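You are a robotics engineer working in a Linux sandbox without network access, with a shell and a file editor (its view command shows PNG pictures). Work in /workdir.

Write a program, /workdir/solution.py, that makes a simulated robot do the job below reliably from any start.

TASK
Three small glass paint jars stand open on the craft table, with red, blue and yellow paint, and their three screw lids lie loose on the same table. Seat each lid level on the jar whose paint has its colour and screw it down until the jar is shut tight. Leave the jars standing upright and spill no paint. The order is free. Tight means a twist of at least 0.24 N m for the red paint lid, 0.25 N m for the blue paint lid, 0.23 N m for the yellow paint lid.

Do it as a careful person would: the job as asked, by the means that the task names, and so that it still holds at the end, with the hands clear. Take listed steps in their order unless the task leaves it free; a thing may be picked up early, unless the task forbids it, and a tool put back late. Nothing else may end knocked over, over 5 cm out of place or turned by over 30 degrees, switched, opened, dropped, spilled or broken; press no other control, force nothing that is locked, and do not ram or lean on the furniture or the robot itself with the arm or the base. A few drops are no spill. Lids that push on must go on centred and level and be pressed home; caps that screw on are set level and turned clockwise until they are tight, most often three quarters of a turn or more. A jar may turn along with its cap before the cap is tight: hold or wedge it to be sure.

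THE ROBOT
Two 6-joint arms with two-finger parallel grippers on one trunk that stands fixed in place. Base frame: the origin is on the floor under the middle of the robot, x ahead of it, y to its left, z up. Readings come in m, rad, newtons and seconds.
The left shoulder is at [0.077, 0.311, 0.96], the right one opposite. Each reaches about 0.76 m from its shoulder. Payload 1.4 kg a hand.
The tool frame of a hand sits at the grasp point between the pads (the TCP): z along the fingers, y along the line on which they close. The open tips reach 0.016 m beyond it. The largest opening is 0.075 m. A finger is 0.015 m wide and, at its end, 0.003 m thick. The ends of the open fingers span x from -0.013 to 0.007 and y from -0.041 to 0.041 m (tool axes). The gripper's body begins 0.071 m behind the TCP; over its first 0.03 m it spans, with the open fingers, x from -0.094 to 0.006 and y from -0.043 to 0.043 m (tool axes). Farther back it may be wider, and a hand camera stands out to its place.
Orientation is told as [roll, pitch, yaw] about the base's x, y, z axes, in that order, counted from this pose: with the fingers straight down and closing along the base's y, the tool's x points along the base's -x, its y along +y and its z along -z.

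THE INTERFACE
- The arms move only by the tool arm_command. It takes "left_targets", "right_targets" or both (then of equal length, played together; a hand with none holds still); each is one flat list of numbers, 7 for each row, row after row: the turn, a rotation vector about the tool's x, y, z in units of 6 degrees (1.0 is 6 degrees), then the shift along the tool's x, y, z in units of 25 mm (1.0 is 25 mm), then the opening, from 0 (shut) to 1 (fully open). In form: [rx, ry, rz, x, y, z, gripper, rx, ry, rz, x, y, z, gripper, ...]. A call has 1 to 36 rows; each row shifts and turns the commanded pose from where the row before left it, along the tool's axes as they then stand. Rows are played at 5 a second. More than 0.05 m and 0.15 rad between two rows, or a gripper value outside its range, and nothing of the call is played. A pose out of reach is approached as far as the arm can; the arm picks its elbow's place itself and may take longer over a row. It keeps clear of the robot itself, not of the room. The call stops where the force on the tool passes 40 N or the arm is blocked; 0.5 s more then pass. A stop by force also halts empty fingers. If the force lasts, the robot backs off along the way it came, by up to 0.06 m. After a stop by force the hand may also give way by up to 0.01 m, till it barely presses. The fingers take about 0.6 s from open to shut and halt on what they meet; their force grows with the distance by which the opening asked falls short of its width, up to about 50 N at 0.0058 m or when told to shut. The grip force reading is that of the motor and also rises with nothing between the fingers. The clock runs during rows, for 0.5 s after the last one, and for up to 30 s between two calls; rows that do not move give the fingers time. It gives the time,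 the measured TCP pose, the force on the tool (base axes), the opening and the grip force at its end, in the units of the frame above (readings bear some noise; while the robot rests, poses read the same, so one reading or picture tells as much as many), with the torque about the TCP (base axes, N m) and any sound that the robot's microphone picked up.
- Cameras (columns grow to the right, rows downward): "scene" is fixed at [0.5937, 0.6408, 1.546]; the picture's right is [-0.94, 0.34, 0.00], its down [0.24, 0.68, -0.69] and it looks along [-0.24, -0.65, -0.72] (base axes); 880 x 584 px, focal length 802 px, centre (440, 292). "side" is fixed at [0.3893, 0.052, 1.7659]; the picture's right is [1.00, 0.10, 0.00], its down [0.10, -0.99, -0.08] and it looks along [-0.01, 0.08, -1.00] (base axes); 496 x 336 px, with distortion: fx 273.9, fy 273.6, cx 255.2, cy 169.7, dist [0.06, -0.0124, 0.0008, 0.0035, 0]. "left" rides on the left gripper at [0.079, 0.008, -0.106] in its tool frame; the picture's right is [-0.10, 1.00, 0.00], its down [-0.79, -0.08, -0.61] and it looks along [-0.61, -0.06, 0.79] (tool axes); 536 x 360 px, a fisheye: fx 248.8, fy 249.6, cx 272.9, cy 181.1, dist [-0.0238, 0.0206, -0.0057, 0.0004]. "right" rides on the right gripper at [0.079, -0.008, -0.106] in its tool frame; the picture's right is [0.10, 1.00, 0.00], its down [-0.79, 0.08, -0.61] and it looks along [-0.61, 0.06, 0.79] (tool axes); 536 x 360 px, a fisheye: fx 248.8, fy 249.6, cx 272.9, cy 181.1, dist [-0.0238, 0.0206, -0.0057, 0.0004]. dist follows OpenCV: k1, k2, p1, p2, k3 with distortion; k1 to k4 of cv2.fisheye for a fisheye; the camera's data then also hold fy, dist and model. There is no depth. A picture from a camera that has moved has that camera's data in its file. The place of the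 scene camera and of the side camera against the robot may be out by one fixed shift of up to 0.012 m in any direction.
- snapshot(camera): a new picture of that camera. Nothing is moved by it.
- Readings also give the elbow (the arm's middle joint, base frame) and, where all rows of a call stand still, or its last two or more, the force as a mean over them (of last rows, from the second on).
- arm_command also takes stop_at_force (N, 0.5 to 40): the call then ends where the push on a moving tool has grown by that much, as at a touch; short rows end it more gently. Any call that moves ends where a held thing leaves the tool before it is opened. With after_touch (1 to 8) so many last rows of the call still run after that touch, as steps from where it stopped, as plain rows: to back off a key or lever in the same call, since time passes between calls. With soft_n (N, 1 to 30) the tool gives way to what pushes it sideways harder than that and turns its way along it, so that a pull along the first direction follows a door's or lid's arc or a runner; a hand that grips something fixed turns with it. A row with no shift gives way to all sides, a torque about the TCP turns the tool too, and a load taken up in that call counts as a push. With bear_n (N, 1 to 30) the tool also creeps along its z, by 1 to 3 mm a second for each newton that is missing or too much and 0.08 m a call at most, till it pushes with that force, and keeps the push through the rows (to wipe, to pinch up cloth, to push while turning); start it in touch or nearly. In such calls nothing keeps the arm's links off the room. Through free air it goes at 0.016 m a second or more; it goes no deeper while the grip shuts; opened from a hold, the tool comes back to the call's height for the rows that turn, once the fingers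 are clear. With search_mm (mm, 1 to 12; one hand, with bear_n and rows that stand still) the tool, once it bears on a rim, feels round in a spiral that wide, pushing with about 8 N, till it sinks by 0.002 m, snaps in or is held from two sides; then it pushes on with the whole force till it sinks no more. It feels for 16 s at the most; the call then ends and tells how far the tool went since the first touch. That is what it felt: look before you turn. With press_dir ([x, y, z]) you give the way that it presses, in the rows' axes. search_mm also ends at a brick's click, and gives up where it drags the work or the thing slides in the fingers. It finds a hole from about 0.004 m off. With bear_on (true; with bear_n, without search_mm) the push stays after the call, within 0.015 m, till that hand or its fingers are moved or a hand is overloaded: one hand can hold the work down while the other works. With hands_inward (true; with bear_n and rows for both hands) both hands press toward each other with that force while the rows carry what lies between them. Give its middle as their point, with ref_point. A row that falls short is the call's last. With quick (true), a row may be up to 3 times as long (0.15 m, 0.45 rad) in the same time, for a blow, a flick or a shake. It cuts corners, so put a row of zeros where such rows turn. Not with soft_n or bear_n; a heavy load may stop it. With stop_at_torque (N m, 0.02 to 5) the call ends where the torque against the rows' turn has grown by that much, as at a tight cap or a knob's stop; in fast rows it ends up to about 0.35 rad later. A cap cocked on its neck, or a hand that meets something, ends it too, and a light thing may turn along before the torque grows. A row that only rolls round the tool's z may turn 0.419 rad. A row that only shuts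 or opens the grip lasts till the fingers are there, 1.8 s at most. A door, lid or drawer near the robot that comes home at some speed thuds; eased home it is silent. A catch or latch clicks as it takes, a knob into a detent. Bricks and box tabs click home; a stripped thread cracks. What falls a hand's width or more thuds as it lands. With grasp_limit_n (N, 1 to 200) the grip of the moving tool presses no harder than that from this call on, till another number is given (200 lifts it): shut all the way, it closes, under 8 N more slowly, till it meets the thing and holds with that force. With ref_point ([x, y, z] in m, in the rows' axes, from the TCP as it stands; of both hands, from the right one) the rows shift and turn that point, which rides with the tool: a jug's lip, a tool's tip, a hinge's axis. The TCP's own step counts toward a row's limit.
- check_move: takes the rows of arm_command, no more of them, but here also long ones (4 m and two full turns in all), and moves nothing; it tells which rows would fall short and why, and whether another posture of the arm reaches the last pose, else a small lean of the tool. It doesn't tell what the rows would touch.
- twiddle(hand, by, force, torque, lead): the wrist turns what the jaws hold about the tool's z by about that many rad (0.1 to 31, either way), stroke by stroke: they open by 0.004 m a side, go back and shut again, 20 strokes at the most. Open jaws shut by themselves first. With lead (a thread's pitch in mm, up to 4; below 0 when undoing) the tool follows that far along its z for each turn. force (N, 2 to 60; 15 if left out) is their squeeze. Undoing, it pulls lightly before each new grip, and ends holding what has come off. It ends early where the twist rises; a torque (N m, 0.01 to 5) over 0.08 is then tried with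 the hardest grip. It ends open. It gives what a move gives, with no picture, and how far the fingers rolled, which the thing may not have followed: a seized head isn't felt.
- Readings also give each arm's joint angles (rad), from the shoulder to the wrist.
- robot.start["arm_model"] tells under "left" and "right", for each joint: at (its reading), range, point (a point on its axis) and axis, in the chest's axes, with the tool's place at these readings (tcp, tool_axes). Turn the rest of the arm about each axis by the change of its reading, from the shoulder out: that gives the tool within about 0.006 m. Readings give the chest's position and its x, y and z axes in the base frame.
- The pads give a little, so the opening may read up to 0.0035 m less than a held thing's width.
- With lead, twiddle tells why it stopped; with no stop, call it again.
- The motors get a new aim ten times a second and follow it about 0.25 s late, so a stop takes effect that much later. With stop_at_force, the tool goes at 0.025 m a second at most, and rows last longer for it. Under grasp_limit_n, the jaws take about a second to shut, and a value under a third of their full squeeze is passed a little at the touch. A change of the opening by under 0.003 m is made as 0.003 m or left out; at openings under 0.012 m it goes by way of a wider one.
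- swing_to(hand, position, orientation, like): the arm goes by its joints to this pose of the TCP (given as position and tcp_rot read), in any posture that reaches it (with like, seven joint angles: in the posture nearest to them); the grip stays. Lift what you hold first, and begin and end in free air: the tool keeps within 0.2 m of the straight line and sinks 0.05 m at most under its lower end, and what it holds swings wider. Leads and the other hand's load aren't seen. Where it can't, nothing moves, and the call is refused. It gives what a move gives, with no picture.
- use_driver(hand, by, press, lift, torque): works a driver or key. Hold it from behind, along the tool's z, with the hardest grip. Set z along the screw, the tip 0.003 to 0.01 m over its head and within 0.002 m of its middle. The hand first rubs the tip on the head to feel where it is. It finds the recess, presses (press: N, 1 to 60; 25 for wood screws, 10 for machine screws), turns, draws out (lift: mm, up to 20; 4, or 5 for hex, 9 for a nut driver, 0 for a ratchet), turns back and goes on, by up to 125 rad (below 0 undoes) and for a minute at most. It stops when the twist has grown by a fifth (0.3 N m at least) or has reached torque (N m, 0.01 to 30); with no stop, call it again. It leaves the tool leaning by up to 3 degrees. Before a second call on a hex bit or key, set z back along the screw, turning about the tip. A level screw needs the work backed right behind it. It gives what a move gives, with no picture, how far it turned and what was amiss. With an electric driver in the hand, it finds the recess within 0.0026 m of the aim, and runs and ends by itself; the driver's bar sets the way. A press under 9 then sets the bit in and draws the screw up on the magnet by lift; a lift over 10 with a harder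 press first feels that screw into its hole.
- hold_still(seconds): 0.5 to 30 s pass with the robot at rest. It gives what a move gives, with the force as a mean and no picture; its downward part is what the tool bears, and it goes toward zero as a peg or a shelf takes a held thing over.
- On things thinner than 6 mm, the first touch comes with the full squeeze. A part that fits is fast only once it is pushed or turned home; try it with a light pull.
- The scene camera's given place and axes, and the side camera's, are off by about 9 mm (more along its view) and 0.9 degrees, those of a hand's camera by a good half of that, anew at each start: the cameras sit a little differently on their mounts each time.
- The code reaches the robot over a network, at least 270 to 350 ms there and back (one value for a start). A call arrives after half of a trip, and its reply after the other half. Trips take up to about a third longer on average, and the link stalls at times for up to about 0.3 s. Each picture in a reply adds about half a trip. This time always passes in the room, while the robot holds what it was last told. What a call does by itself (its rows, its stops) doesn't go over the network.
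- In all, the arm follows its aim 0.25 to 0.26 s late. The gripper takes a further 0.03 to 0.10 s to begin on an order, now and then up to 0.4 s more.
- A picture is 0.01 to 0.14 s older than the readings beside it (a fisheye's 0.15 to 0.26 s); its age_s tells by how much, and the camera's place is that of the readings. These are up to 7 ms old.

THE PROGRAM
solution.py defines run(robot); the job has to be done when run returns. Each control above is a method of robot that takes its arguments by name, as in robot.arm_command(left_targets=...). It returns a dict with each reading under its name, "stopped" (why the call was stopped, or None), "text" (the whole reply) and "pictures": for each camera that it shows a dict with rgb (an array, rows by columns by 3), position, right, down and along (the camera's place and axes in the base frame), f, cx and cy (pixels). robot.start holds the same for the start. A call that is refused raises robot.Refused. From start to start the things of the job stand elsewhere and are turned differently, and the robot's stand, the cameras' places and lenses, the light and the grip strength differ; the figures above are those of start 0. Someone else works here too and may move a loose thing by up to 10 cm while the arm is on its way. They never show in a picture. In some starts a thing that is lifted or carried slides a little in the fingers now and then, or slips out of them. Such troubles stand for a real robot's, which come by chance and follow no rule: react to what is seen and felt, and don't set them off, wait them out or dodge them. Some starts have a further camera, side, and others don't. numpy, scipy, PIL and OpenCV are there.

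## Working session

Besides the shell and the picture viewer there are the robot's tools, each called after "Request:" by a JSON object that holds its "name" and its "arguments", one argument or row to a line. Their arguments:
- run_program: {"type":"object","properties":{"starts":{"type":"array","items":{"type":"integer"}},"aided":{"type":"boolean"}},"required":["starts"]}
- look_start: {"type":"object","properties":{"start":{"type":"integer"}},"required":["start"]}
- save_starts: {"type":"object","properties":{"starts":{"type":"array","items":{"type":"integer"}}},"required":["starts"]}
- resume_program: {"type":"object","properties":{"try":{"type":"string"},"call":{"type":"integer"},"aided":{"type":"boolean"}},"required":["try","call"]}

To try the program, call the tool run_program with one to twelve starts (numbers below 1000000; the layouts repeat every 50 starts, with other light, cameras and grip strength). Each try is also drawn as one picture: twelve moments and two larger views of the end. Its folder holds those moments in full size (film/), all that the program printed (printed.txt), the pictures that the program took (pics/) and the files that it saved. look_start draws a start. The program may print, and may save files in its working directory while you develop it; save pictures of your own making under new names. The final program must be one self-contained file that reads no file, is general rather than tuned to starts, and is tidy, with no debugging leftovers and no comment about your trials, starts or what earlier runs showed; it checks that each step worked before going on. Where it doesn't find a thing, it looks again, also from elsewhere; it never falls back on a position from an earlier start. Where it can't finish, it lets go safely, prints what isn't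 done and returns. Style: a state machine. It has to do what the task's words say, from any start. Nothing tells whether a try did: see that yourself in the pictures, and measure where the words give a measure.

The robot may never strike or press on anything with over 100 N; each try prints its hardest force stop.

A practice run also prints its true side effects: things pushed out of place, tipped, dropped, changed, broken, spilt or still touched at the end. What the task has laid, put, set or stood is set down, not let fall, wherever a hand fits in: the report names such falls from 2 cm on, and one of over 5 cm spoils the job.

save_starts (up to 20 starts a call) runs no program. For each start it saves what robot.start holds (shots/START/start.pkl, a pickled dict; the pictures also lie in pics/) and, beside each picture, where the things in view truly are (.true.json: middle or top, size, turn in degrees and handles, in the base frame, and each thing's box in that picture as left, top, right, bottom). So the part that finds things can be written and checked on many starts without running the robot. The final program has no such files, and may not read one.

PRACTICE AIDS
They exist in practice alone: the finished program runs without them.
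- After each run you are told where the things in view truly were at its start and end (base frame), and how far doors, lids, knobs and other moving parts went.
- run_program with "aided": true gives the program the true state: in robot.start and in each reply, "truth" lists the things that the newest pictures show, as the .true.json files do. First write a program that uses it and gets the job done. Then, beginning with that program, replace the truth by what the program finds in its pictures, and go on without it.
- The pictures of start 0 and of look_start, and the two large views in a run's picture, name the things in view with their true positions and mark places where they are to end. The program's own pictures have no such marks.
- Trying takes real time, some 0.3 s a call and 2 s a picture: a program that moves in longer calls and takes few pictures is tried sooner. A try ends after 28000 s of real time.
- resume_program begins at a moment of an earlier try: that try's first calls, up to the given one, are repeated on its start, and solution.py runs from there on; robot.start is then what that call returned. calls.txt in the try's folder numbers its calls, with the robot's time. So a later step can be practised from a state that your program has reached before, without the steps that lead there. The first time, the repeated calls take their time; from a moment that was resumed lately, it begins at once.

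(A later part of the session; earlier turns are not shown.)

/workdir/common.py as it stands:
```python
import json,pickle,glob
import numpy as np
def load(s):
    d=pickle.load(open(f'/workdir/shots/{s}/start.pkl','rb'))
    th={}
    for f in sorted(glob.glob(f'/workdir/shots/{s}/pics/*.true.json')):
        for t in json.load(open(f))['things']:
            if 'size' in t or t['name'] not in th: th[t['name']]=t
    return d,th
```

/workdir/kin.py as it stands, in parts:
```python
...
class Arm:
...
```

View /workdir/v/a.png

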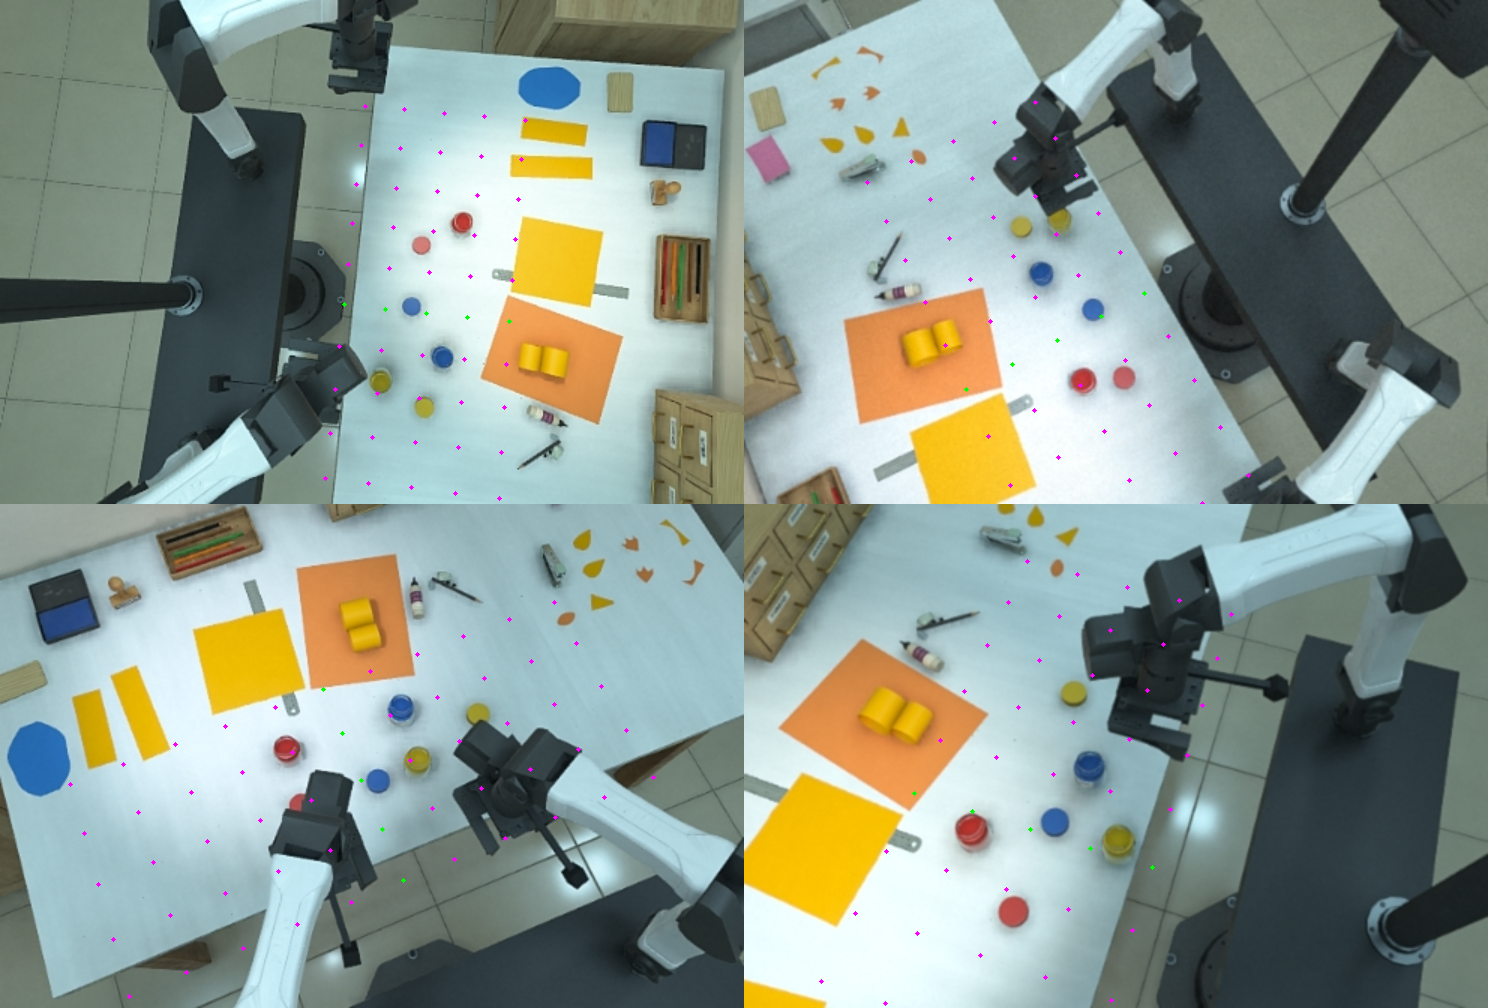

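```bash
cd /workdir; cat > lib1.py <<'E'
import numpy as np, pickle
from scipy.spatial.transform import Rotation as Rot
np.set_printoptions(precision=4,suppress=True,linewidth=170)
R0=np.diag([-1.,1.,-1.]); UP=np.array([0,0,1.])
def rv(v): return Rot.from_rotvec(v).as_matrix()
def lg(R): return Rot.from_matrix(R).as_rotvec()
def rpy2R(r): return Rot.from_euler('xyz',r).as_matrix()@R0
def toolR(az,tilt): return rv([0,0,np.radians(az)])@rv([0,-np.radians(tilt),0])@R0
LOG=[]
B=np.array([3.5,13,9.5,6,6.3,4.8])*1e-3
def truth(r,name):
    for t in r.get('truth',[]):
        if t['name']==name: return t
def extra(r):
    return ' | '.join(l for l in r['text'].split('\n') if not l.startswith(('time_s','left_','right_','chest','right joints','left joints')))
def snap(robot,cam,*names):
    r=robot.snapshot(camera=cam); LOG.append(('snap',r))
    s=''
    for n in names:
        t=truth(r,n)
        if t: s+=f"   {n[-3:]} {t['centre']} yaw {t['yaw']} tilt {t['tilt']} {t['foot_top_z']}"
    if s: print('   TRUE',s)
    return r
def dump(): pickle.dump(LOG,open('log.pkl','wb'))
class H:
    def __init__(s,robot,hand,model=None):
        s.rb=robot; s.h=hand; m=(model or robot.start['arm_model'])[hand]; i=s.idx=[0,1,3,4,5,6]
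        s.at=np.array(m['at'])[i]; s.rng=np.array(m['range'])[i]; s.pt=np.array(m['point'])[i]+[0,0,0.96]
        s.ax=np.array(m['axis'])[i]; s.ax/=np.linalg.norm(s.ax,axis=1)[:,None]
        s.tcp=np.array(m['tcp'])+[0,0,0.96]; u,_,v=np.linalg.svd(np.array(m['tool_axes']).T); s.Rt=u@v
        s.e=np.zeros(6); s.take(robot.start); s.g=min(1,s.w/0.075)
    def fk(s,q,full=False):
        R=np.eye(3); t=np.zeros(3); P=[];A=[]
        for i in range(6):
            P.append(R@s.pt[i]+t); A.append(R@s.ax[i]); Ri=rv(s.ax[i]*(q[i]-s.at[i]))
            t=t+R@(s.pt[i]-Ri@s.pt[i]); R=R@Ri
        return (R@s.tcp+t,R@s.Rt)+((np.array(P),np.array(A)) if full else ())
    def ik(s,p,R,q):
        q=q.copy()
        for _ in range(60):
            p1,R1,P,A=s.fk(q,True); e=np.r_[p-p1,0.2*lg(R@R1.T)]
            if np.linalg.norm(e)<1e-5: break
            J=np.vstack([np.cross(A,p1-P).T,0.2*A.T]); dq=J.T@np.linalg.solve(J@J.T+1e-4*np.eye(6),e)
            q=np.clip(q+dq*min(1,0.4/np.abs(dq).max()),s.rng[:,0],s.rng[:,1])
        return q,np.linalg.norm(e)
    def take(s,r,tag=''):
        h=s.h
        if h+'_position' not in r: r=s.rb.hold_still(seconds=0.5)
        s.p=np.array(r[h+'_position']); s.R=rpy2R(r[h+'_tcp_rot']); s.w=r[h+'_grip_width']
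        s.F=np.array(r[h+'_force']); s.T=np.array(r[h+'_torque']); s.q=s.ik(s.p,s.R,np.array(r[h+'_joint angles'])[s.idx])[0]
        LOG.append((tag,r))
        if tag: print(f"{tag:8s} t={r['time_s']:.1f} {h[0]} p={s.p} rpy={np.degrees(r[h+'_tcp_rot']).round(1)} w={s.w:.4f} gf={r[h+'_grip_force']} F={s.F} T={s.T}",(r['stopped'] or '')[:90])
        return r
    def follow(s,poses,tag='',contact=False,grips=None,**kw):
        q0=s.q.copy(); q=q0.copy(); ref=q0.copy(); e=np.clip(s.e,-B,B); cp,cR=s.fk(q0+s.e); rows=[]
        for k,(p,R) in enumerate(poses):
            q,err=s.ik(p,R,q)
            if err>2e-3: print('   IK short',err)
            mv=np.abs(q-ref)>1.2e-3; e=np.where(mv,B*np.sign(q-ref),e); ref=np.where(mv,q,ref)
            p,R=s.fk(q+e)
            rows+=list(lg(cR.T@R)/np.radians(6))+list(cR.T@(p-cp)/0.025)+[s.g if grips is None else grips[k]]; cp,cR=p,R
        if grips is not None: s.g=grips[-1]
        r=s.take(s.rb.arm_command(**{s.h+'_targets':[float(x) for x in rows]},**kw),tag)
        est=q+e-s.q
        s.e=est if contact else np.where(np.abs(s.q-q0)>2e-3,np.sign(e)*B,np.clip(est,-B,B))
        return r
    def line(s,p,R,step=0.02,rot=0.1,start=None,piv=None):
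        p0,Ra=start or (s.p,s.R); w=lg(R@Ra.T); p=np.array(p,float); piv=np.zeros(3) if piv is None else piv
        n=max(1,int(np.ceil(max(np.linalg.norm(p-p0)/step,np.linalg.norm(w)/rot))))
        a,b=p0+Ra@piv,p+R@piv
        return [(a+(b-a)*i/n-rv(w*i/n)@Ra@piv,rv(w*i/n)@Ra) for i in range(1,n+1)]
    def go(s,p,R,tag='go',step=0.02,rot=0.1,piv=None,**kw):
        P=s.line(p,R,step,rot,piv=piv)
        for i in range(0,len(P),36): r=s.follow(P[i:i+36],tag,**kw)
        return r
    def raw(s,rows,tag='',**kw): return s.take(s.rb.arm_command(**{s.h+'_targets':[float(x) for x in rows]},**kw),tag)
    def still(s,n=2,tag='still',**kw): return s.raw([0,0,0,0,0,0,s.g]*n,tag,**kw)
    def grip(s,g,tag='grip',**kw):
        s.g=g; return s.still(1,tag,**kw)
E
cat > e5.py <<'E'
def run(robot):
    h=H(robot,'right'); L,J='yellow paint lid','yellow paint jar'
    lid=np.array(truth(robot.start,L)['centre']); jar=np.array(truth(robot.start,J)['centre'])
    R=toolR(0,5)
    h.go(lid+[0,0,0.10],R); h.go(lid+[0,0,0.025],R)
    h.go(lid+[0,0,0.011],R,step=0.005); h.go(lid+[0,0,0.011],R)
    h.grip(0); snap(robot,'right',L)
    h.go(h.p+[0,0,0.10],R,'lift')
    r=snap(robot,'right',L)
    off=h.R.T@(np.array(truth(r,L)['centre'])-h.p); print('off',off)
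    b=np.radians(18); Rb=rv([0,-b,0])@R
    low=off+R.T@np.array([-0.0205,0,-0.0075])
    edge=np.r_[jar[:2],0.828]+[-0.020,0,0]
    h.go(edge+[-0.007,0,0.02]-Rb@low,Rb)
    r=snap(robot,'right',L); d=np.array(truth(r,L)['centre'])-(h.p+h.R@off); print('d',d); edge=edge-d
    h.go(edge+[-0.007,0,-0.004]-Rb@low,Rb,'dip',step=0.008); snap(robot,'right',L,J); snap(robot,'scene')
    h.go(edge+[0.0015,0,-0.004]-Rb@low,Rb,'hook',step=0.003); snap(robot,'right',L,J)
    h.go(edge+[0.001,0,-0.004]-R@low,R,'level',rot=0.04,piv=low); snap(robot,'right',L,J); snap(robot,'scene')
    tgt=edge+[0,0,-0.022]-R@low
    h.go(tgt,R,'down',step=0.004,contact=True); snap(robot,'right',L,J); snap(robot,'scene')
    c=tgt+R@off
    for i in range(1,5):
        Rn=rv([0,0,-np.radians(20*i)])@R
        h.follow(h.line(c-Rn@off,Rn,rot=0.08,start=(tgt,Ro if i>1 else R),piv=off),'turn',contact=True); tgt,Ro=c-Rn@off,Rn
        snap(robot,'right',L,J)
    dump()
E
cat lib1.py e5.py > solution.py
```

```text
(no output)
```

Request:
{"name": "run_program", "arguments": {
  "starts": [0],
  "aided": true
}}

```text
start 0: the program ran to its end; ended at 37 s after 29 calls; force stops 0; side effects: paint yellow/cap is still touched; picture: runs/007_start0/film.png
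truly, at the start (base frame, m): red paint jar middle [0.559, 0.23, 0.794], turned -33.0 degrees; blue paint jar middle [0.539, -0.087, 0.794], turned -106.0 degrees; yellow paint jar middle [0.403, -0.156, 0.794], turned -85.0 degrees; blue paint lid middle [0.46, 0.02, 0.767], turned -90.0 degrees; yellow paint lid middle [0.51, -0.21, 0.767], turned -90.0 degrees; red paint lid middle [0.47, 0.17, 0.767], turned -90.0 degrees
truly, at the end (base frame, m): red paint jar middle [0.559, 0.23, 0.794], turned -33.0 degrees; blue paint jar middle [0.539, -0.087, 0.794], turned -106.0 degrees; yellow paint jar middle [0.409, -0.16, 0.794], turned -107.0 degrees; yellow paint lid middle [0.408, -0.16, 0.827], turned -169.0 degrees; blue paint lid middle [0.46, 0.02, 0.767], turned -90.0 degrees; red paint lid middle [0.47, 0.17, 0.767], turned -90.0 degrees; small paper ring middle [0.741, -0.067, 0.781], its own corners [[0.747, -0.095, 0.762], [0.734, -0.093, 0.76], [0.739, -0.039, 0.76], [0.752, -0.04, 0.762]], 34% lying open; glue bottle middle [0.786, -0.199, 0.772], turned -107.0 degrees; paper beak middle [0.635, -0.465, 0.761], its own corners [[0.624, -0.451, 0.761], [0.631, -0.482, 0.761], [0.646, -0.479, 0.761], [0.639, -0.448, 0.761]], 100% lying open; large paper ring middle [0.794, -0.07, 0.786], its own corners [[0.799, -0.099, 0.762], [0.786, -0.098, 0.76], [0.792, -0.041, 0.76], [0.806, -0.043, 0.762]], 33% lying open; pencil middle [0.779, -0.288, 0.764], turned 128.0 degrees; orange paper sheet middle [0.8, -0.067, 0.76], its own corners [[0.688, 0.071, 0.76], [0.637, -0.132, 0.76], [0.912, -0.206, 0.76], [0.961, 0.001, 0.76]], 100% lying open; clear cap middle [0.812, -0.244, 0.766], turned -110.0 degrees; glue nozzle middle [0.827, -0.212, 0.772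], turned -107.0 degrees; eraser middle [0.818, -0.276, 0.767], turned -116.0 degrees
truly, parts that move: stapler top turns from -9 (shut) to -140 (open) degrees: -8.9 at the start, -8.9 to -8.9 on the way, -8.9 at the end
  t=12.4 r p=[ 0.5101 -0.2111  0.8774] rpy=[ 0.  -4.9  0. ] w=0.0427 gf=50.0 F=[-1.2 -0.6 -2.9] T=[ 0.   -0.07 -0.03] 
   TRUE    lid [0.509, -0.209, 0.866] yaw -90.0 tilt 0 [0.858, 0.873]
off [0.0021 0.0021 0.0113]
go       t=15.2 r p=[ 0.3902 -0.1566  0.8735] rpy=[  0.2 -23.4   0.2] w=0.0427 gf=49.8 F=[ 6.5  2.2 -0.4] T=[0.02 0.08 0.05] 
   TRUE    lid [0.391, -0.156, 0.864] yaw -90.0 tilt 18 [0.85, 0.878]
d [-0.0018 -0.0015  0.0017]
dip      t=17.4 r p=[ 0.3914 -0.1581  0.8443] rpy=[ -0.4 -22.7   0. ] w=0.0427 gf=49.9 F=[0.6 1.4 1.5] T=[-0.05  0.06  0.02] 
   TRUE    lid [0.392, -0.156, 0.835] yaw -90.0 tilt 18 [0.821, 0.849]   jar [0.403, -0.156, 0.794] yaw -85.0 tilt 0 [0.76, 0.828]
hook     t=20.2 r p=[ 0.4002 -0.1572  0.847 ] rpy=[  0.  -22.4  -0.1] w=0.0427 gf=50.2 F=[-0.8  1.  -0.5] T=[-0.06  0.05 -0.04] 
   TRUE    lid [0.401, -0.155, 0.837] yaw -90.0 tilt 17 [0.823, 0.851]   jar [0.403, -0.156, 0.794] yaw -85.0 tilt 0 [0.76, 0.828]
level    t=23.2 r p=[ 0.4067 -0.1567  0.8427] rpy=[ 0.  -5.2 -0.1] w=0.0427 gf=49.9 F=[-5.5 -1.7 -0.1] T=[-0.04 -0.02 -0.06] 
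   TRUE    lid [0.404, -0.155, 0.832] yaw -90.0 tilt 0 [0.824, 0.839]   jar [0.403, -0.156, 0.794] yaw -85.0 tilt 1 [0.76, 0.829]
down     t=26.1 r p=[ 0.4058 -0.1569  0.8373] rpy=[-0.1 -4.8  0.1] w=0.0427 gf=49.7 F=[ 1.   0.  10.3] T=[-0.16 -0.01 -0.01] 
   TRUE    lid [0.404, -0.155, 0.827] yaw -90.0 tilt 0 [0.819, 0.835]   jar [0.404, -0.155, 0.794] yaw -84.0 tilt 0 [0.76, 0.828]
turn     t=29.1 r p=[ 0.4065 -0.1589  0.8375] rpy=[ -0.1  -5.6 -19.4] w=0.0427 gf=49.9 F=[1.4 0.3 6.1] T=[-0.04  0.12  0.05] 
   TRUE    lid [0.405, -0.157, 0.827] yaw -109.0 tilt 1 [0.819, 0.835]   jar [0.406, -0.157, 0.794] yaw -93.0 tilt 0 [0.76, 0.828]
turn     t=31.6 r p=[ 0.4074 -0.1592  0.8373] rpy=[  0.1  -5.7 -39.4] w=0.0427 gf=50.4 F=[3.9 0.9 6.6] T=[-0.13  0.16  0.08] 
   TRUE    lid [0.407, -0.159, 0.827] yaw -129.0 tilt 1 [0.819, 0.835]   jar [0.408, -0.159, 0.794] yaw -101.0 tilt 1 [0.76, 0.829]
turn     t=34.0 r p=[ 0.4068 -0.1593  0.8369] rpy=[  0.6  -5.9 -59.6] w=0.0427 gf=50.7 F=[-0.8 -2.4  5. ] T=[-0.1   0.03  0.06] 
   TRUE    lid [0.408, -0.16, 0.827] yaw -149.0 tilt 1 [0.819, 0.835]   jar [0.408, -0.159, 0.794] yaw -105.0 tilt 1 [0.76, 0.829]
turn     t=36.5 r p=[ 0.4064 -0.1581  0.8368] rpy=[  1.   -5.5 -79.4] w=0.0427 gf=50.0 F=[3.3 0.4 6.2] T=[-0.25  0.11  0.07] 
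   TRUE    lid [0.408, -0.16, 0.827] yaw -169.0 tilt 2 [0.818, 0.835]   jar [0.409, -0.16, 0.794] yaw -107.0 tilt 1 [0.76, 0.829]
```

```bash
cd /workdir; grep -n "" runs/007_start0/calls.txt | sed -n 17,21p; python3 -c "
from common import *
d,_=load(0); print('MODEL=',d['arm_model'])" > model0.py; cat > e6.py <<'E'
def run(robot):
    h=H(robot,'right',MODEL); h.g=0; L,J='yellow paint lid','yellow paint jar'
    h.e=h.ik(h.p-[0,0,0.0125],h.R,h.q)[0]-h.q
    R=toolR(0,5); off=np.array([0.0021,0.0021,0.0113]); c=h.p+h.R@off
    def pose(a,dz): 
        Rn=rv([0,0,-np.radians(a)])@R; return c+[0,0,dz]-Rn@off,Rn
    a0=0
    for k,dz in enumerate((-0.02,-0.02,-0.02,-0.02,-0.02,-0.04,-0.06)):
        h.follow([pose(a0,dz*i/4) for i in range(1,5)],'',contact=True)
        for a1 in (0,60):
            if a1>a0:
                h.follow([pose(a,dz) for a in np.linspace(a0,a1,11)[1:]],'turn',contact=True); a0=a1
                snap(robot,'right',L,J)
        zc=(h.p+h.R@off)[2]
        h.follow([pose(a0,(dz*(4-i)+(zc-c[2])*i)/4) for i in range(1,5)],'unload'); h.grip(0.72,'')
        c[2]=zc
        h.follow([pose(a,0) for a in np.linspace(60,-60,16)[1:]],''); a0=-60
        r=snap(robot,'right',L,J); c[:2]=truth(r,L)['centre'][:2]; c[1]-=0.001
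        h.follow([pose(a0,0)],''); h.grip(0,'')
    snap(robot,'scene')
    dump()
E
cat lib1.py model0.py e6.py > solution.py
```

```text
17:17 23.6 s snapshot
18:18 24.1 s snapshot
19:19 26.1 s arm_command
20:20 26.5 s snapshot
21:21 27.0 s snapshot
```

Request:
{"name": "resume_program", "arguments": {
  "try": "007_start0",
  "call": 19,
  "aided": true
}}

```text
start 0: the program crashed; ended at 35 s after 6 calls; force stops 0; side effects: none; picture: runs/008_start0/film.png
truly, at the start (base frame, m): red paint jar middle [0.559, 0.23, 0.794], turned -33.0 degrees; blue paint jar middle [0.539, -0.087, 0.794], turned -106.0 degrees; yellow paint jar middle [0.403, -0.156, 0.794], turned -85.0 degrees; blue paint lid middle [0.46, 0.02, 0.767], turned -90.0 degrees; yellow paint lid middle [0.51, -0.21, 0.767], turned -90.0 degrees; red paint lid middle [0.47, 0.17, 0.767], turned -90.0 degrees
truly, at the end (base frame, m): red paint jar middle [0.559, 0.23, 0.794], turned -33.0 degrees; blue paint jar middle [0.539, -0.087, 0.794], turned -106.0 degrees; yellow paint jar middle [0.407, -0.156, 0.794], turned -94.0 degrees; yellow paint lid middle [0.407, -0.156, 0.826], turned -150.0 degrees; blue paint lid middle [0.46, 0.02, 0.767], turned -90.0 degrees; red paint lid middle [0.47, 0.17, 0.767], turned -90.0 degrees; small paper ring middle [0.741, -0.067, 0.781], its own corners [[0.747, -0.095, 0.762], [0.734, -0.093, 0.76], [0.739, -0.039, 0.76], [0.752, -0.04, 0.762]], 34% lying open; glue bottle middle [0.786, -0.199, 0.772], turned -107.0 degrees; paper beak middle [0.635, -0.465, 0.761], its own corners [[0.624, -0.451, 0.761], [0.631, -0.482, 0.761], [0.646, -0.479, 0.761], [0.639, -0.448, 0.761]], 100% lying open; large paper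 ring middle [0.794, -0.07, 0.786], its own corners [[0.799, -0.099, 0.762], [0.786, -0.098, 0.76], [0.792, -0.041, 0.76], [0.806, -0.043, 0.762]], 33% lying open; pencil middle [0.779, -0.288, 0.764], turned 128.0 degrees; orange paper sheet middle [0.8, -0.067, 0.76], its own corners [[0.688, 0.071, 0.76], [0.637, -0.132, 0.76], [0.912, -0.206, 0.76], [0.961, 0.001, 0.76]], 100% lying open; clear cap middle [0.812, -0.244, 0.766], turned -110.0 degrees; glue nozzle middle [0.827, -0.212, 0.772], turned -107.0 degrees; eraser middle [0.818, -0.276, 0.767], turned -116.0 degrees
truly, parts that move: stapler top turns from -9 (shut) to -140 (open) degrees: -8.9 at the start, -8.9 to -8.9 on the way, -8.9 at the end
turn     t=30.7 r p=[ 0.4053 -0.1581  0.8363] rpy=[  0.9  -4.9 -59.4] w=0.0427 gf=50.0 F=[-0.2 -0.2 12. ] T=[-0.22  0.09  0.07] 
   TRUE    lid [0.406, -0.158, 0.827] yaw -149.0 tilt 2 [0.818, 0.835]   jar [0.407, -0.157, 0.795] yaw -94.0 tilt 2 [0.759, 0.83]
unload   t=32.9 r p=[ 0.4053 -0.1572  0.8373] rpy=[  1.   -4.9 -59.5] w=0.0427 gf=49.6 F=[-3.  -1.9 -0.5] T=[0.02 0.02 0.09] 
Traceback (most recent call last):
  File "solution.py", line 97, in run
    h.follow([pose(a,0) for a in np.linspace(60,-60,16)[1:]],''); a0=-60
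    ~~~~~~~~^^^^^^^^^^^^^^^^^^^^^^^^^^^^^^^^^^^^^^^^^^^^^^^^^^^^
  File "solution.py", line 63, in follow
    r=s.take(s.rb.arm_command(**{s.h+'_targets':[float(x) for x in rows]},**kw),tag)
             ~~~~~~~~~~~~~~~~^^^^^^^^^^^^^^^^^^^^^^^^^^^^^^^^^^^^^^^^^^^^^^^^^^
Refused: row 1 steps farther than a row can; nothing moved
```

```bash
cd /workdir; sed -i 's/np.linspace(60,-60,16)/np.linspace(60,-60,21)/; s/np.linspace(a0,a1,11)/np.linspace(a0,a1,21)/' e6.py; cat lib1.py model0.py e6.py > solution.py
```

```text
(no output)
```

Request:
{"name": "resume_program", "arguments": {
  "try": "007_start0",
  "call": 19,
  "aided": true
}}

```text
start 0: the program ran to its end; ended at 189 s after 76 calls; force stops 0; side effects: paint yellow/cap is still touched; picture: runs/009_start0/film.png
truly, at the start (base frame, m): red paint jar middle [0.559, 0.23, 0.794], turned -33.0 degrees; blue paint jar middle [0.539, -0.087, 0.794], turned -106.0 degrees; yellow paint jar middle [0.403, -0.156, 0.794], turned -85.0 degrees; blue paint lid middle [0.46, 0.02, 0.767], turned -90.0 degrees; yellow paint lid middle [0.51, -0.21, 0.767], turned -90.0 degrees; red paint lid middle [0.47, 0.17, 0.767], turned -90.0 degrees
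truly, at the end (base frame, m): red paint jar middle [0.559, 0.23, 0.794], turned -33.0 degrees; blue paint jar middle [0.539, -0.087, 0.794], turned -106.0 degrees; yellow paint jar middle [0.412, -0.172, 0.794], turned 111.0 degrees; yellow paint lid middle [0.412, -0.172, 0.824], turned -150.0 degrees; blue paint lid middle [0.46, 0.02, 0.767], turned -90.0 degrees; small paper ring middle [0.741, -0.067, 0.781], its own corners [[0.747, -0.095, 0.762], [0.734, -0.093, 0.76], [0.739, -0.039, 0.76], [0.752, -0.04, 0.762]], 34% lying open; red paint lid middle [0.47, 0.17, 0.767], turned -90.0 degrees; paper beak middle [0.635, -0.465, 0.761], its own corners [[0.624, -0.451, 0.761], [0.631, -0.482, 0.761], [0.646, -0.479, 0.761], [0.639, -0.448, 0.761]], 100% lying open; glue bottle middle [0.786, -0.199, 0.772], turned -107.0 degrees; pencil middle [0.779, -0.288, 0.764], turned 128.0 degrees; large paper ring middle [0.794, -0.07, 0.786], its own corners [[0.799, -0.099, 0.762], [0.786, -0.098, 0.76], [0.792, -0.041, 0.76], [0.806, -0.043, 0.762]], 33% lying open; googly eye middle [0.796, -0.29, 0.762], turned -90.0 degrees; orange paper sheet middle [0.8, -0.067, 0.76], its own corners [[0.688, 0.071, 0.76], [0.637, -0.132, 0.76], [0.912, -0.206, 0.76], [0.961, 0.001, 0.76]], 100% lying open; clear cap middle [0.812, -0.244, 0.766], turned -110.0 degrees; glue nozzle middle [0.827, -0.212, 0.772], turned -107.0 degrees; eraser middle [0.818, -0.276, 0.767], turned -116.0 degrees
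=[-3.3 -1.8 -1.7] T=[-0.07 -0.01  0.01] 
   TRUE    lid [0.41, -0.165, 0.824] yaw -150.0 tilt 0 [0.817, 0.832]   jar [0.41, -0.165, 0.794] yaw 100.0 tilt 0 [0.76, 0.828]
turn     t=122.7 r p=[ 0.4147 -0.1753  0.8365] rpy=[-1.  -6.7  0.7] w=0.0422 gf=50.0 F=[-2.  -1.4 10.8] T=[-0.22  0.06  0.13] 
   TRUE    lid [0.414, -0.175, 0.825] yaw 150.0 tilt 1 [0.816, 0.833]   jar [0.415, -0.175, 0.794] yaw 42.0 tilt 1 [0.76, 0.829]
turn     t=128.1 r p=[ 0.4122 -0.1836  0.836 ] rpy=[ -0.1  -8.2 -59.5] w=0.0422 gf=49.7 F=[ 1.4 -2.6 11.4] T=[-0.15  0.16  0.13] 
   TRUE    lid [0.414, -0.187, 0.825] yaw 90.0 tilt 2 [0.816, 0.833]   jar [0.415, -0.187, 0.795] yaw -18.0 tilt 2 [0.76, 0.83]
unload   t=130.3 r p=[ 0.4082 -0.1694  0.8384] rpy=[  0.4  -5.7 -59.4] w=0.0422 gf=49.9 F=[-4.4 -2.4  0.4] T=[-0.08 -0.01  0.1 ] 
   TRUE    lid [0.411, -0.168, 0.824] yaw 90.0 tilt 0 [0.817, 0.832]   jar [0.411, -0.168, 0.794] yaw -18.0 tilt 0 [0.76, 0.828]
turn     t=146.5 r p=[ 0.4157 -0.1756  0.8349] rpy=[-0.6 -7.1  1.2] w=0.0427 gf=49.9 F=[ 2.2  0.1 19.2] T=[-0.23  0.39  0.15] 
   TRUE    lid [0.414, -0.175, 0.824] yaw 32.0 tilt 1 [0.816, 0.832]   jar [0.415, -0.175, 0.794] yaw -72.0 tilt 1 [0.76, 0.829]
turn     t=151.9 r p=[ 0.4187 -0.1856  0.8346] rpy=[  1.5  -8.6 -59. ] w=0.0427 gf=50.0 F=[-3.1 -4.7 18.4] T=[-0.34  0.25  0.14] 
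   TRUE    lid [0.421, -0.188, 0.825] yaw -29.0 tilt 3 [0.816, 0.834]   jar [0.422, -0.188, 0.795] yaw -132.0 tilt 3 [0.759, 0.831]
unload   t=154.2 r p=[ 0.4097 -0.1738  0.8394] rpy=[  0.6  -5.5 -59.7] w=0.0427 gf=50.2 F=[-3.7 -2.3 -1.9] T=[-0.06 -0.04  0.11] 
   TRUE    lid [0.412, -0.171, 0.824] yaw -30.0 tilt 0 [0.817, 0.832]   jar [0.412, -0.171, 0.794] yaw -133.0 tilt 0 [0.76, 0.828]
turn     t=170.3 r p=[ 0.4213 -0.1772  0.8305] rpy=[-0.6 -8.1  1.6] w=0.0427 gf=49.8 F=[-0.7 -0.3 25.4] T=[-0.27  0.42  0.16] 
   TRUE    lid [0.421, -0.177, 0.824] yaw -88.0 tilt 1 [0.816, 0.832]   jar [0.421, -0.176, 0.794] yaw 172.0 tilt 1 [0.76, 0.829]
turn     t=175.8 r p=[ 0.4281 -0.1869  0.8305] rpy=[  3.3  -9.1 -59.4] w=0.0427 gf=50.4 F=[-1.4 -5.1 26.6] T=[-0.38  0.32  0.18] 
   TRUE    lid [0.43, -0.19, 0.825] yaw -149.0 tilt 5 [0.816, 0.835]   jar [0.433, -0.189, 0.795] yaw 112.0 tilt 5 [0.759, 0.831]
unload   t=178.1 r p=[ 0.4083 -0.1762  0.8344] rpy=[  0.   -5.6 -59.6] w=0.0427 gf=49.7 F=[-3.7 -1.9 -2.3] T=[-0.1  -0.05  0.04] 
   TRUE    lid [0.412, -0.172, 0.824] yaw -150.0 tilt 0 [0.817, 0.832]   jar [0.412, -0.172, 0.794] yaw 111.0 tilt 0 [0.76, 0.828]
```

```bash
cd /workdir; grep -A1 '^turn' runs/009_start0/printed.txt | grep -v '^--' | head -18 | cut -c1-150
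```

```text
turn     t=32.7 r p=[ 0.405  -0.1582  0.8363] rpy=[  1.   -5.1 -59.3] w=0.0427 gf=50.0 F=[-0.2 -0.1 12.1] T=[-0.22  0.12  0.08] 
   TRUE    lid [0.406, -0.158, 0.827] yaw -149.0 tilt 2 [0.818, 0.835]   jar [0.406, -0.157, 0.794] yaw -93.0 tilt 2 [0.759, 0.83]
turn     t=51.1 r p=[ 0.411  -0.1607  0.8367] rpy=[ 0.1 -6.5  0.5] w=0.0422 gf=50.4 F=[ 2.   1.  10.5] T=[-0.18  0.17  0.09] 
   TRUE    lid [0.409, -0.159, 0.826] yaw 151.0 tilt 2 [0.818, 0.834]   jar [0.409, -0.158, 0.794] yaw -99.0 tilt 2 [0.76, 0.829]
turn     t=56.6 r p=[ 0.4085 -0.1616  0.8357] rpy=[  1.2  -5.8 -59.5] w=0.0422 gf=49.8 F=[5.8 1.2 9.4] T=[-0.19  0.21  0.15] 
   TRUE    lid [0.41, -0.161, 0.826] yaw 91.0 tilt 3 [0.817, 0.835]   jar [0.411, -0.16, 0.795] yaw -107.0 tilt 3 [0.759, 0.831]
turn     t=75.0 r p=[ 0.4143 -0.1634  0.8358] rpy=[ 0.  -6.6  0.4] w=0.0427 gf=49.9 F=[2.  0.8 8.3] T=[-0.12  0.11  0.09] 
   TRUE    lid [0.413, -0.162, 0.825] yaw 31.0 tilt 2 [0.817, 0.833]   jar [0.413, -0.161, 0.794] yaw -124.0 tilt 2 [0.76, 0.829]
turn     t=80.4 r p=[ 0.4139 -0.165   0.8349] rpy=[  1.7  -6.  -59.8] w=0.0427 gf=49.6 F=[ 2.3 -1.4  9.7] T=[-0.18  0.09  0.08] 
   TRUE    lid [0.416, -0.166, 0.825] yaw -30.0 tilt 4 [0.816, 0.834]   jar [0.417, -0.165, 0.795] yaw -142.0 tilt 3 [0.759, 0.831]
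turn     t=98.6 r p=[ 0.4151 -0.1678  0.8354] rpy=[-0.1 -6.8  0.5] w=0.0427 gf=49.3 F=[ 1.8  0.8 10.1] T=[-0.2   0.18  0.07] 
   TRUE    lid [0.413, -0.166, 0.825] yaw -90.0 tilt 1 [0.816, 0.833]   jar [0.414, -0.166, 0.794] yaw 160.0 tilt 1 [0.76, 0.829]
turn     t=104.2 r p=[ 0.4147 -0.1775  0.8352] rpy=[  0.9  -8.  -59.7] w=0.0427 gf=49.9 F=[ 2.7 -2.7 10.6] T=[-0.14  0.14  0.13] 
   TRUE    lid [0.416, -0.18, 0.825] yaw -150.0 tilt 2 [0.816, 0.834]   jar [0.417, -0.18, 0.795] yaw 100.0 tilt 2 [0.759, 0.83]
turn     t=122.7 r p=[ 0.4147 -0.1753  0.8365] rpy=[-1.  -6.7  0.7] w=0.0422 gf=50.0 F=[-2.  -1.4 10.8] T=[-0.22  0.06  0.13] 
   TRUE    lid [0.414, -0.175, 0.825] yaw 150.0 tilt 1 [0.816, 0.833]   jar [0.415, -0.175, 0.794] yaw 42.0 tilt 1 [0.76, 0.829]
turn     t=128.1 r p=[ 0.4122 -0.1836  0.836 ] rpy=[ -0.1  -8.2 -59.5] w=0.0422 gf=49.7 F=[ 1.4 -2.6 11.4] T=[-0.15  0.16  0.13] 
   TRUE    lid [0.414, -0.187, 0.825] yaw 90.0 tilt 2 [0.816, 0.833]   jar [0.415, -0.187, 0.795] yaw -18.0 tilt 2 [0.76, 0.83]
```

```bash
cd /workdir; cat > e7.py <<'E'
def run(robot):
    h=H(robot,'left'); cam=robot.start['pictures']['scene']; out=[]
    c=np.array([0.56,0.24,0.98]); v=c-cam['position']; v/=np.linalg.norm(v)
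    def frame(axis,sign,zhint):
        z=np.array(zhint,float); z-=v*(z@v); z/=np.linalg.norm(z)
        if axis=='y': y=sign*v; x=np.cross(y,z)
        else: x=sign*v; y=np.cross(z,x)
        return np.array([x,y,z]).T
    h.grip(0.68)
    for axis,sign,zh in (('y',-1,[1,0,-0.3]),('x',1,[1,0,-0.3])):
        R=frame(axis,sign,zh); p=c+0.07*R[:,2]
        print(h.ik(p,R,h.q))
        h.go(p,R,rot=0.08); h.go(p,R)
        r=snap(robot,'scene'); out.append((h.p,h.R,r['pictures']['scene']))
    pickle.dump(out,open('sil.pkl','wb'))
E
cat lib1.py e7.py > solution.py
```

```text
(no output)
```

Request:
{"name": "run_program", "arguments": {
  "starts": [0]
}}

```text
start 0: the program ran to its end; ended at 15 s after 7 calls; force stops 0; side effects: none; picture: runs/010_start0/film.png
truly, at the start (base frame, m): red paint jar middle [0.559, 0.23, 0.794], turned -33.0 degrees; blue paint jar middle [0.539, -0.087, 0.794], turned -106.0 degrees; yellow paint jar middle [0.403, -0.156, 0.794], turned -85.0 degrees; blue paint lid middle [0.46, 0.02, 0.767], turned -90.0 degrees; yellow paint lid middle [0.51, -0.21, 0.767], turned -90.0 degrees; red paint lid middle [0.47, 0.17, 0.767], turned -90.0 degrees
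truly, at the end (base frame, m): red paint jar middle [0.559, 0.23, 0.794], turned -33.0 degrees; blue paint jar middle [0.539, -0.087, 0.794], turned -106.0 degrees; yellow paint jar middle [0.403, -0.156, 0.794], turned -85.0 degrees; red paint lid middle [0.47, 0.17, 0.767], turned -90.0 degrees; yellow paper sheet middle [0.798, 0.163, 0.76], its own corners [[0.71, 0.267, 0.76], [0.694, 0.078, 0.76], [0.883, 0.06, 0.76], [0.904, 0.246, 0.76]], 100% lying open; long paper strip middle [0.77, 0.395, 0.76], its own corners [[0.673, 0.362, 0.76], [0.87, 0.373, 0.76], [0.868, 0.427, 0.76], [0.67, 0.417, 0.76]], 100% lying open; steel ruler middle [0.808, 0.111, 0.76], turned 177.0 degrees; blue paint lid middle [0.46, 0.02, 0.767], turned -90.0 degrees; short paper strip middle [0.77, 0.485, 0.76], its own corners [[0.69, 0.462, 0.76], [0.848, 0.453, 0.76], [0.85, 0.508, 0.76], [0.693, 0.516, 0.76]], 100% lying open; yellow paint lid middle [0.51, -0.21, 0.767], turned -90.0 degrees; small paper ring middle [0.741, -0.067, 0.781], its own corners [[0.747, -0.095, 0.762], [0.734, -0.093, 0.76], [0.739, -0.039, 0.76], [0.752, -0.04, 0.762]], 34% lying open; large paper ring middle [0.794, -0.07, 0.786], its own corners [[0.799, -0.099, 0.762], [0.786, -0.098, 0.76], [0.792, -0.041, 0.76], [0.806, -0.043, 0.762]], 33% lying open; orange paper sheet middle [0.8, -0.067, 0.76], its own corners [[0.688, 0.071, 0.76], [0.637, -0.132, 0.76], [0.912, -0.206, 0.76], [0.961, 0.001, 0.76]], 100% lying open; blue paper pond middle [0.75, 0.595, 0.76], its own corners [[0.695, 0.555, 0.76], [0.798, 0.553, 0.76], [0.795, 0.64, 0.76], [0.693, 0.631, 0.76]], 100% lying open; rubber stamp middle [1.02, 0.35, 0.795], turned -82.0 degrees
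grip     t=1.1 l p=[0.2655 0.4624 1.0039] rpy=[ 0.8 -0.1  0.2] w=0.0509 gf=0.1 F=[-0.3  0.6 -0.6] T=[-0.02 -0.01 -0.01] 
(array([ 0.2518,  0.5409,  1.9451, -0.7685,  1.9307, -0.9145]), np.float64(4.991761549764294e-07))
go       t=6.5 l p=[0.6282 0.2483 0.9686] rpy=[ 80.3 -34.2 -78.1] w=0.0509 gf=0.0 F=[-5.9  2.7  0.8] T=[-0.03  0.03  0.04] 
go       t=7.7 l p=[0.6298 0.2476 0.9692] rpy=[ 80.  -34.1 -78. ] w=0.0509 gf=0.1 F=[-4.   0.5  0.7] T=[-0.02 -0.05  0.05] 
(array([ 0.1104,  0.4666,  2.014 , -0.7691,  1.7909,  0.6352]), np.float64(1.1577238554906014e-07))
go       t=13.1 l p=[0.6278 0.2473 0.9707] rpy=[-76.8 -54.7  85.3] w=0.0509 gf=0.1 F=[ 0.  -1.9  2.8] T=[0.07 0.17 0.03] 
go       t=14.2 l p=[0.6293 0.249  0.9703] rpy=[-76.2 -54.6  85.5] w=0.0509 gf=0.1 F=[-7.2  0.6  0.9] T=[ 0.01 -0.12  0.02]
```

```bash
cd /workdir; python3 - <<'E'
import pickle,cv2,numpy as np
out=pickle.load(open('runs/010_start0/sil.pkl','rb')); ims=[]
for k,(p,R,c) in enumerate(out):
    zs=np.arange(-0.27,0.04,0.0004); xs=np.arange(-0.16,0.13,0.0004)
    Z,X=np.meshgrid(zs,xs)
    P=p+Z[...,None]*R[:,2]+X[...,None]*R[:,k]+(0 if k==0 else -0.02*R[:,0])
    v=P-c['position']; d=v@c['along']
    im=cv2.remap(c['rgb'],(c['cx']+c['f']*(v@c['right'])/d).astype('f4'),(c['cy']+c['f']*(v@c['down'])/d).astype('f4'),cv2.INTER_CUBIC)
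    im=(255*(im/255.)**0.55).astype('u1')
    for z in np.arange(-0.26,0.03,0.02):
        for x in np.arange(-0.14,0.13,0.02):
            q=(int((z+0.27)/0.0004),int((x+0.16)/0.0004)); cv2.circle(im,q,2,(255,0,255) if abs(x)>1e-3 and abs(z)>1e-3 else (0,255,0),-1)
    for z in np.arange(-0.26,0.03,0.04): cv2.putText(im,f'{z*1e3:.0f}',(int((z+0.27)/0.0004)-15,14),0,0.5,(255,0,0),1)
    for x in np.arange(-0.14,0.13,0.04): cv2.putText(im,f'{x*1e3:.0f}',(0,int((x+0.16)/0.0004)),0,0.5,(255,0,0),1)
    ims.append(im)
cv2.imwrite('v/a.png',np.hstack(ims)[:,:,::-1])
E
```

```text
(no output)
```

View /workdir/v/a.png

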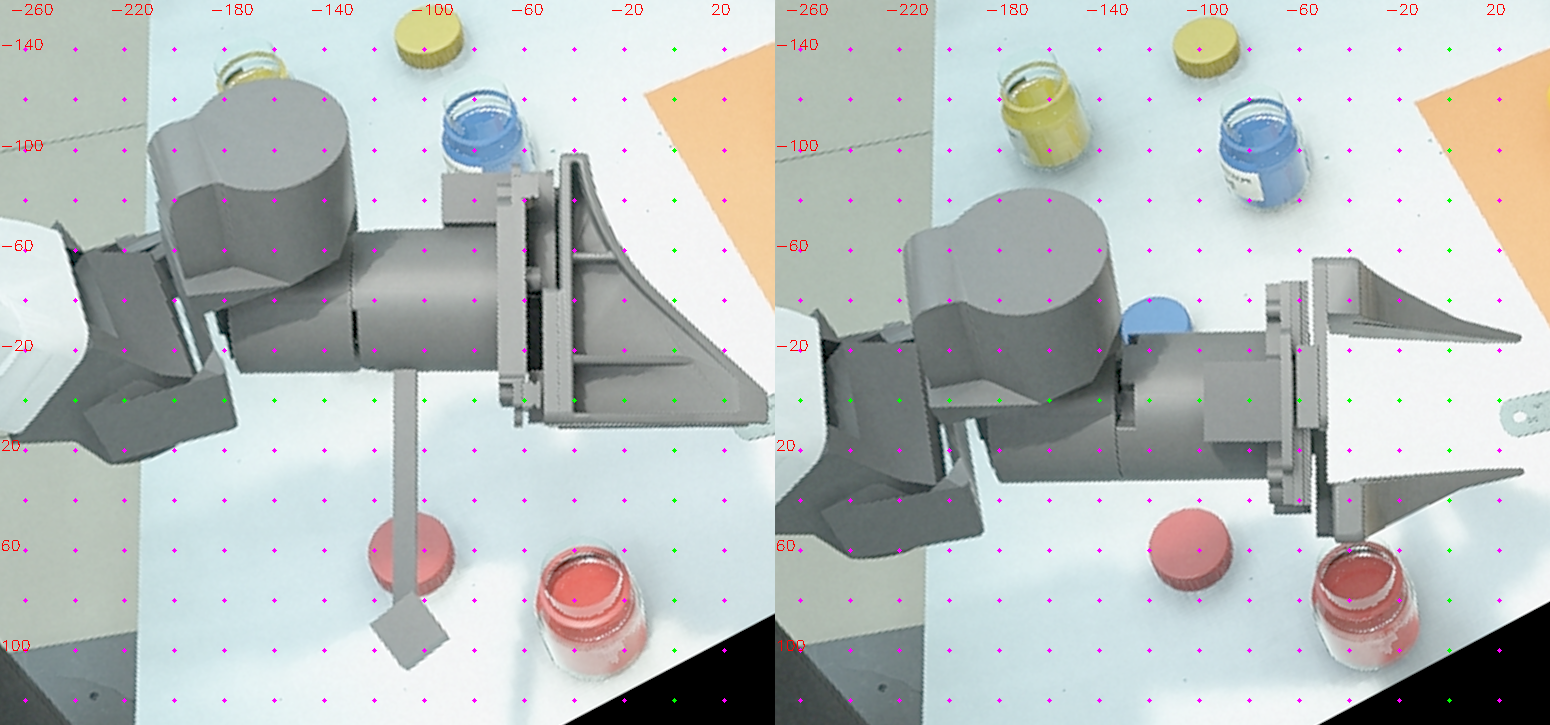

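```bash
cd /workdir; python3 - <<'E'
from common import *
def tri(obs):
    A=np.zeros((3,3));b=np.zeros(3)
    for s,u,v in obs:
        c=load(s)[0]['pictures']['scene']; d=c['along']+c['right']*(u-c['cx'])/c['f']+c['down']*(v-c['cy'])/c['f']; d/=np.linalg.norm(d)
        M=np.eye(3)-np.outer(d,d); A+=M; b+=M@c['position']
    return np.linalg.solve(A,b).round(3)
print('left top front',tri([(2,657,108),(7,736,328),(21,657,159),(22,735,143),(11,614,70)]))
print('right top front',tri([(9,305,143),(7,190,183),(18,322,140),(19,208,195),(1,441,143),(4,484,97)]))
print('left bottom front',tri([(2,648,143),(7,732,372),(21,654,199),(22,727,186)]))
E
cat > geo.py <<'E'
import numpy as np
from kin import *
from scipy.spatial import cKDTree
def seg(a,b,r,n=None):
    a,b=np.array(a,float),np.array(b,float); n=n or max(2,int(np.linalg.norm(b-a)/max(r,0.004))+1)
    return np.c_[np.linspace(a,b,n),np.full(n,r)]
def hand_spheres(w,side):
    S=[]
    for s in (-1,1):
        for z,x0,th in ((0.014,-0.011,0.003),(0.008,-0.017,0.004),(0.002,-0.023,0.006),(-0.005,-0.03,0.007),(-0.014,-0.038,0.009),(-0.024,-0.047,0.013),(-0.037,-0.065,0.018)):
            r=max(th/2,0.002); S.append(seg([x0+r,s*(w/2+r),z],[0.007-r,s*(w/2+r),z],r))
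        for y in (0.007,0.022): S.append(seg([-0.087,s*(w/2+y),-0.054],[0,s*(w/2+y),-0.054],0.008))
    for y in (-0.033,-0.011,0.011,0.033): S.append(seg([-0.083,y,-0.072],[-0.005,y,-0.072],0.012))
    S.append(seg([-0.044,0,-0.10],[-0.044,0,-0.17],0.031)); S.append([[-0.08,0,-0.095,0.018]])
    S.append(seg([-0.015,side*0.002,-0.119],[0.08,side*0.008,-0.119],0.006)); S.append([[0.089,side*0.009,-0.119,0.017]])
    return np.vstack(S)
def arm_spheres(A,q,w,side):
    p,R,P,X=A.fk(q,True); S=hand_spheres(w,side); S=np.c_[S[:,:3]@R.T+p,S[:,3]]
    c=p+R@[-0.044,0,-0.166]; out=P[4]-c; out/=np.linalg.norm(out)
    up=P[3]-c
    return np.vstack([S,seg(c+0.035*out,c+0.065*out,0.037),seg(c+0.4*up,P[3],0.042),seg(P[3],P[2],0.035)])
def gap(S,T):
    return (np.linalg.norm(S[:,None,:3]-T[None,:,:3],axis=2)-S[:,None,3]-T[None,:,3]).min()
def boxgap(S,lo,hi):
    d=np.maximum(np.maximum(np.array(lo)-S[:,:3],S[:,:3]-np.array(hi)),0)
    return (np.linalg.norm(d,axis=1)-S[:,3]).min()
E
cat > srch.py <<'E'
from common import *; from geo import *
import itertools
d,_=load(0); AR,AL=Arm(d,'right'),Arm(d,'left'); rad=np.radians
for edge in (0.27,0.32,0.37):
  res=[]
  for dd,y in itertools.product((0.05,0.065),(0.05,0.12,0.19)):
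    jar=np.array([edge+dd,y,0.76]); Hs=[];Ss=[]
    for psi,th in itertools.product((25,35,45,55),(65,70,75,80,85)):
        R=toolR(rad(psi),rad(th)); p=jar+[0,0,0.022]-R@[-0.003,0,0.007]
        q,e=AR.ik(p,R,[0.8,0.8,0,2,-1,1.57,0])
        if e>1e-3 or q[4]<-1.48: continue
        S=arm_spheres(AR,q,0.052,-1)
        g1=boxgap(S,[edge,-1,0.70],[1.2,1,0.76]); g2=boxgap(S,[-0.1,-0.41,0.80],[0.16,0.41,0.865])
        if g1>0.008 and g2>0.005: Hs.append((psi,th,S,g1,g2))
    for hd,ph in itertools.product(range(-10,91,10),(0,-10,-20,-30)):
        L=[]
        for a in (-25,0,25):
            R=toolR(rad(hd+a),rad(ph)); p=jar+[0,0,0.065]-R@[0,0,0.008]
            q,e=AL.ik(p,R)
            if e>1e-3 or q[3]<0.5 or abs(q[4])>1.48 or abs(q[6])>2.0: break
            L.append(arm_spheres(AL,q,0.054,1))
        else: Ss.append((hd,ph,np.vstack(L)))
    for h in Hs:
        for s in Ss:
            if abs(s[0]-h[0])<=25: res.append((round(gap(h[2],s[2]),4),dd,y,h[0],h[1],s[0],s[1],round(h[3],3),round(h[4],3)))
  print('edge',edge,'(gap,d,y,psi,theta,screw heading,tilt,table gap,beam gap)')
  for ph in (0,-10,-20,-30):
    for r in sorted([r for r in res if r[6]==ph],reverse=True)[:2]: print('  ',*r)
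E
time python3 srch.py
```

```text
left top front [0.157 0.437 0.841]
right top front [ 0.156 -0.421  0.845]
left bottom front [0.156 0.444 0.776]
edge 0.27 (gap,d,y,psi,theta,screw heading,tilt,table gap,beam gap)
   -0.0085 0.065 0.19 35 70 20 0 0.01 0.009
   -0.0085 0.05 0.12 45 70 60 0 0.01 0.006
   -0.0043 0.065 0.19 45 70 50 -10 0.01 0.017
   -0.0043 0.065 0.19 45 70 40 -10 0.01 0.017
   -0.0038 0.065 0.19 45 70 50 -20 0.01 0.017
   -0.0038 0.065 0.19 45 70 40 -20 0.01 0.017
   -0.0035 0.065 0.19 45 70 50 -30 0.01 0.017
   -0.0035 0.065 0.19 45 70 40 -30 0.01 0.017
edge 0.32 (gap,d,y,psi,theta,screw heading,tilt,table gap,beam gap)
   0.0014 0.065 0.19 35 85 50 0 0.011 0.013
   0.0014 0.065 0.19 35 85 20 0 0.011 0.013
   0.0017 0.065 0.19 35 85 40 -10 0.011 0.013
   0.0017 0.065 0.19 35 85 30 -10 0.011 0.013
   0.0014 0.065 0.19 35 85 40 -20 0.011 0.013
   0.0014 0.065 0.19 35 85 30 -20 0.011 0.013
   0.001 0.05 0.19 45 85 50 -30 0.011 0.015
   0.001 0.05 0.19 45 85 40 -30 0.011 0.015
edge 0.37 (gap,d,y,psi,theta,screw heading,tilt,table gap,beam gap)
   0.0014 0.065 0.19 35 85 50 0 0.011 0.055
   0.0014 0.065 0.19 35 85 20 0 0.011 0.055
   0.0017 0.065 0.19 35 85 40 -10 0.011 0.055
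   0.0017 0.065 0.19 35 85 30 -10 0.011 0.055
   0.0014 0.05 0.19 45 85 50 -20 0.011 0.058
   0.0014 0.05 0.19 45 85 40 -20 0.011 0.058
   -0.0002 0.05 0.12 45 85 60 -30 0.011 0.052
   -0.0007 0.05 0.19 45 85 70 -30 0.011 0.058
real	0m31.968s
user	0m26.027s
sys	0m5.806s
```

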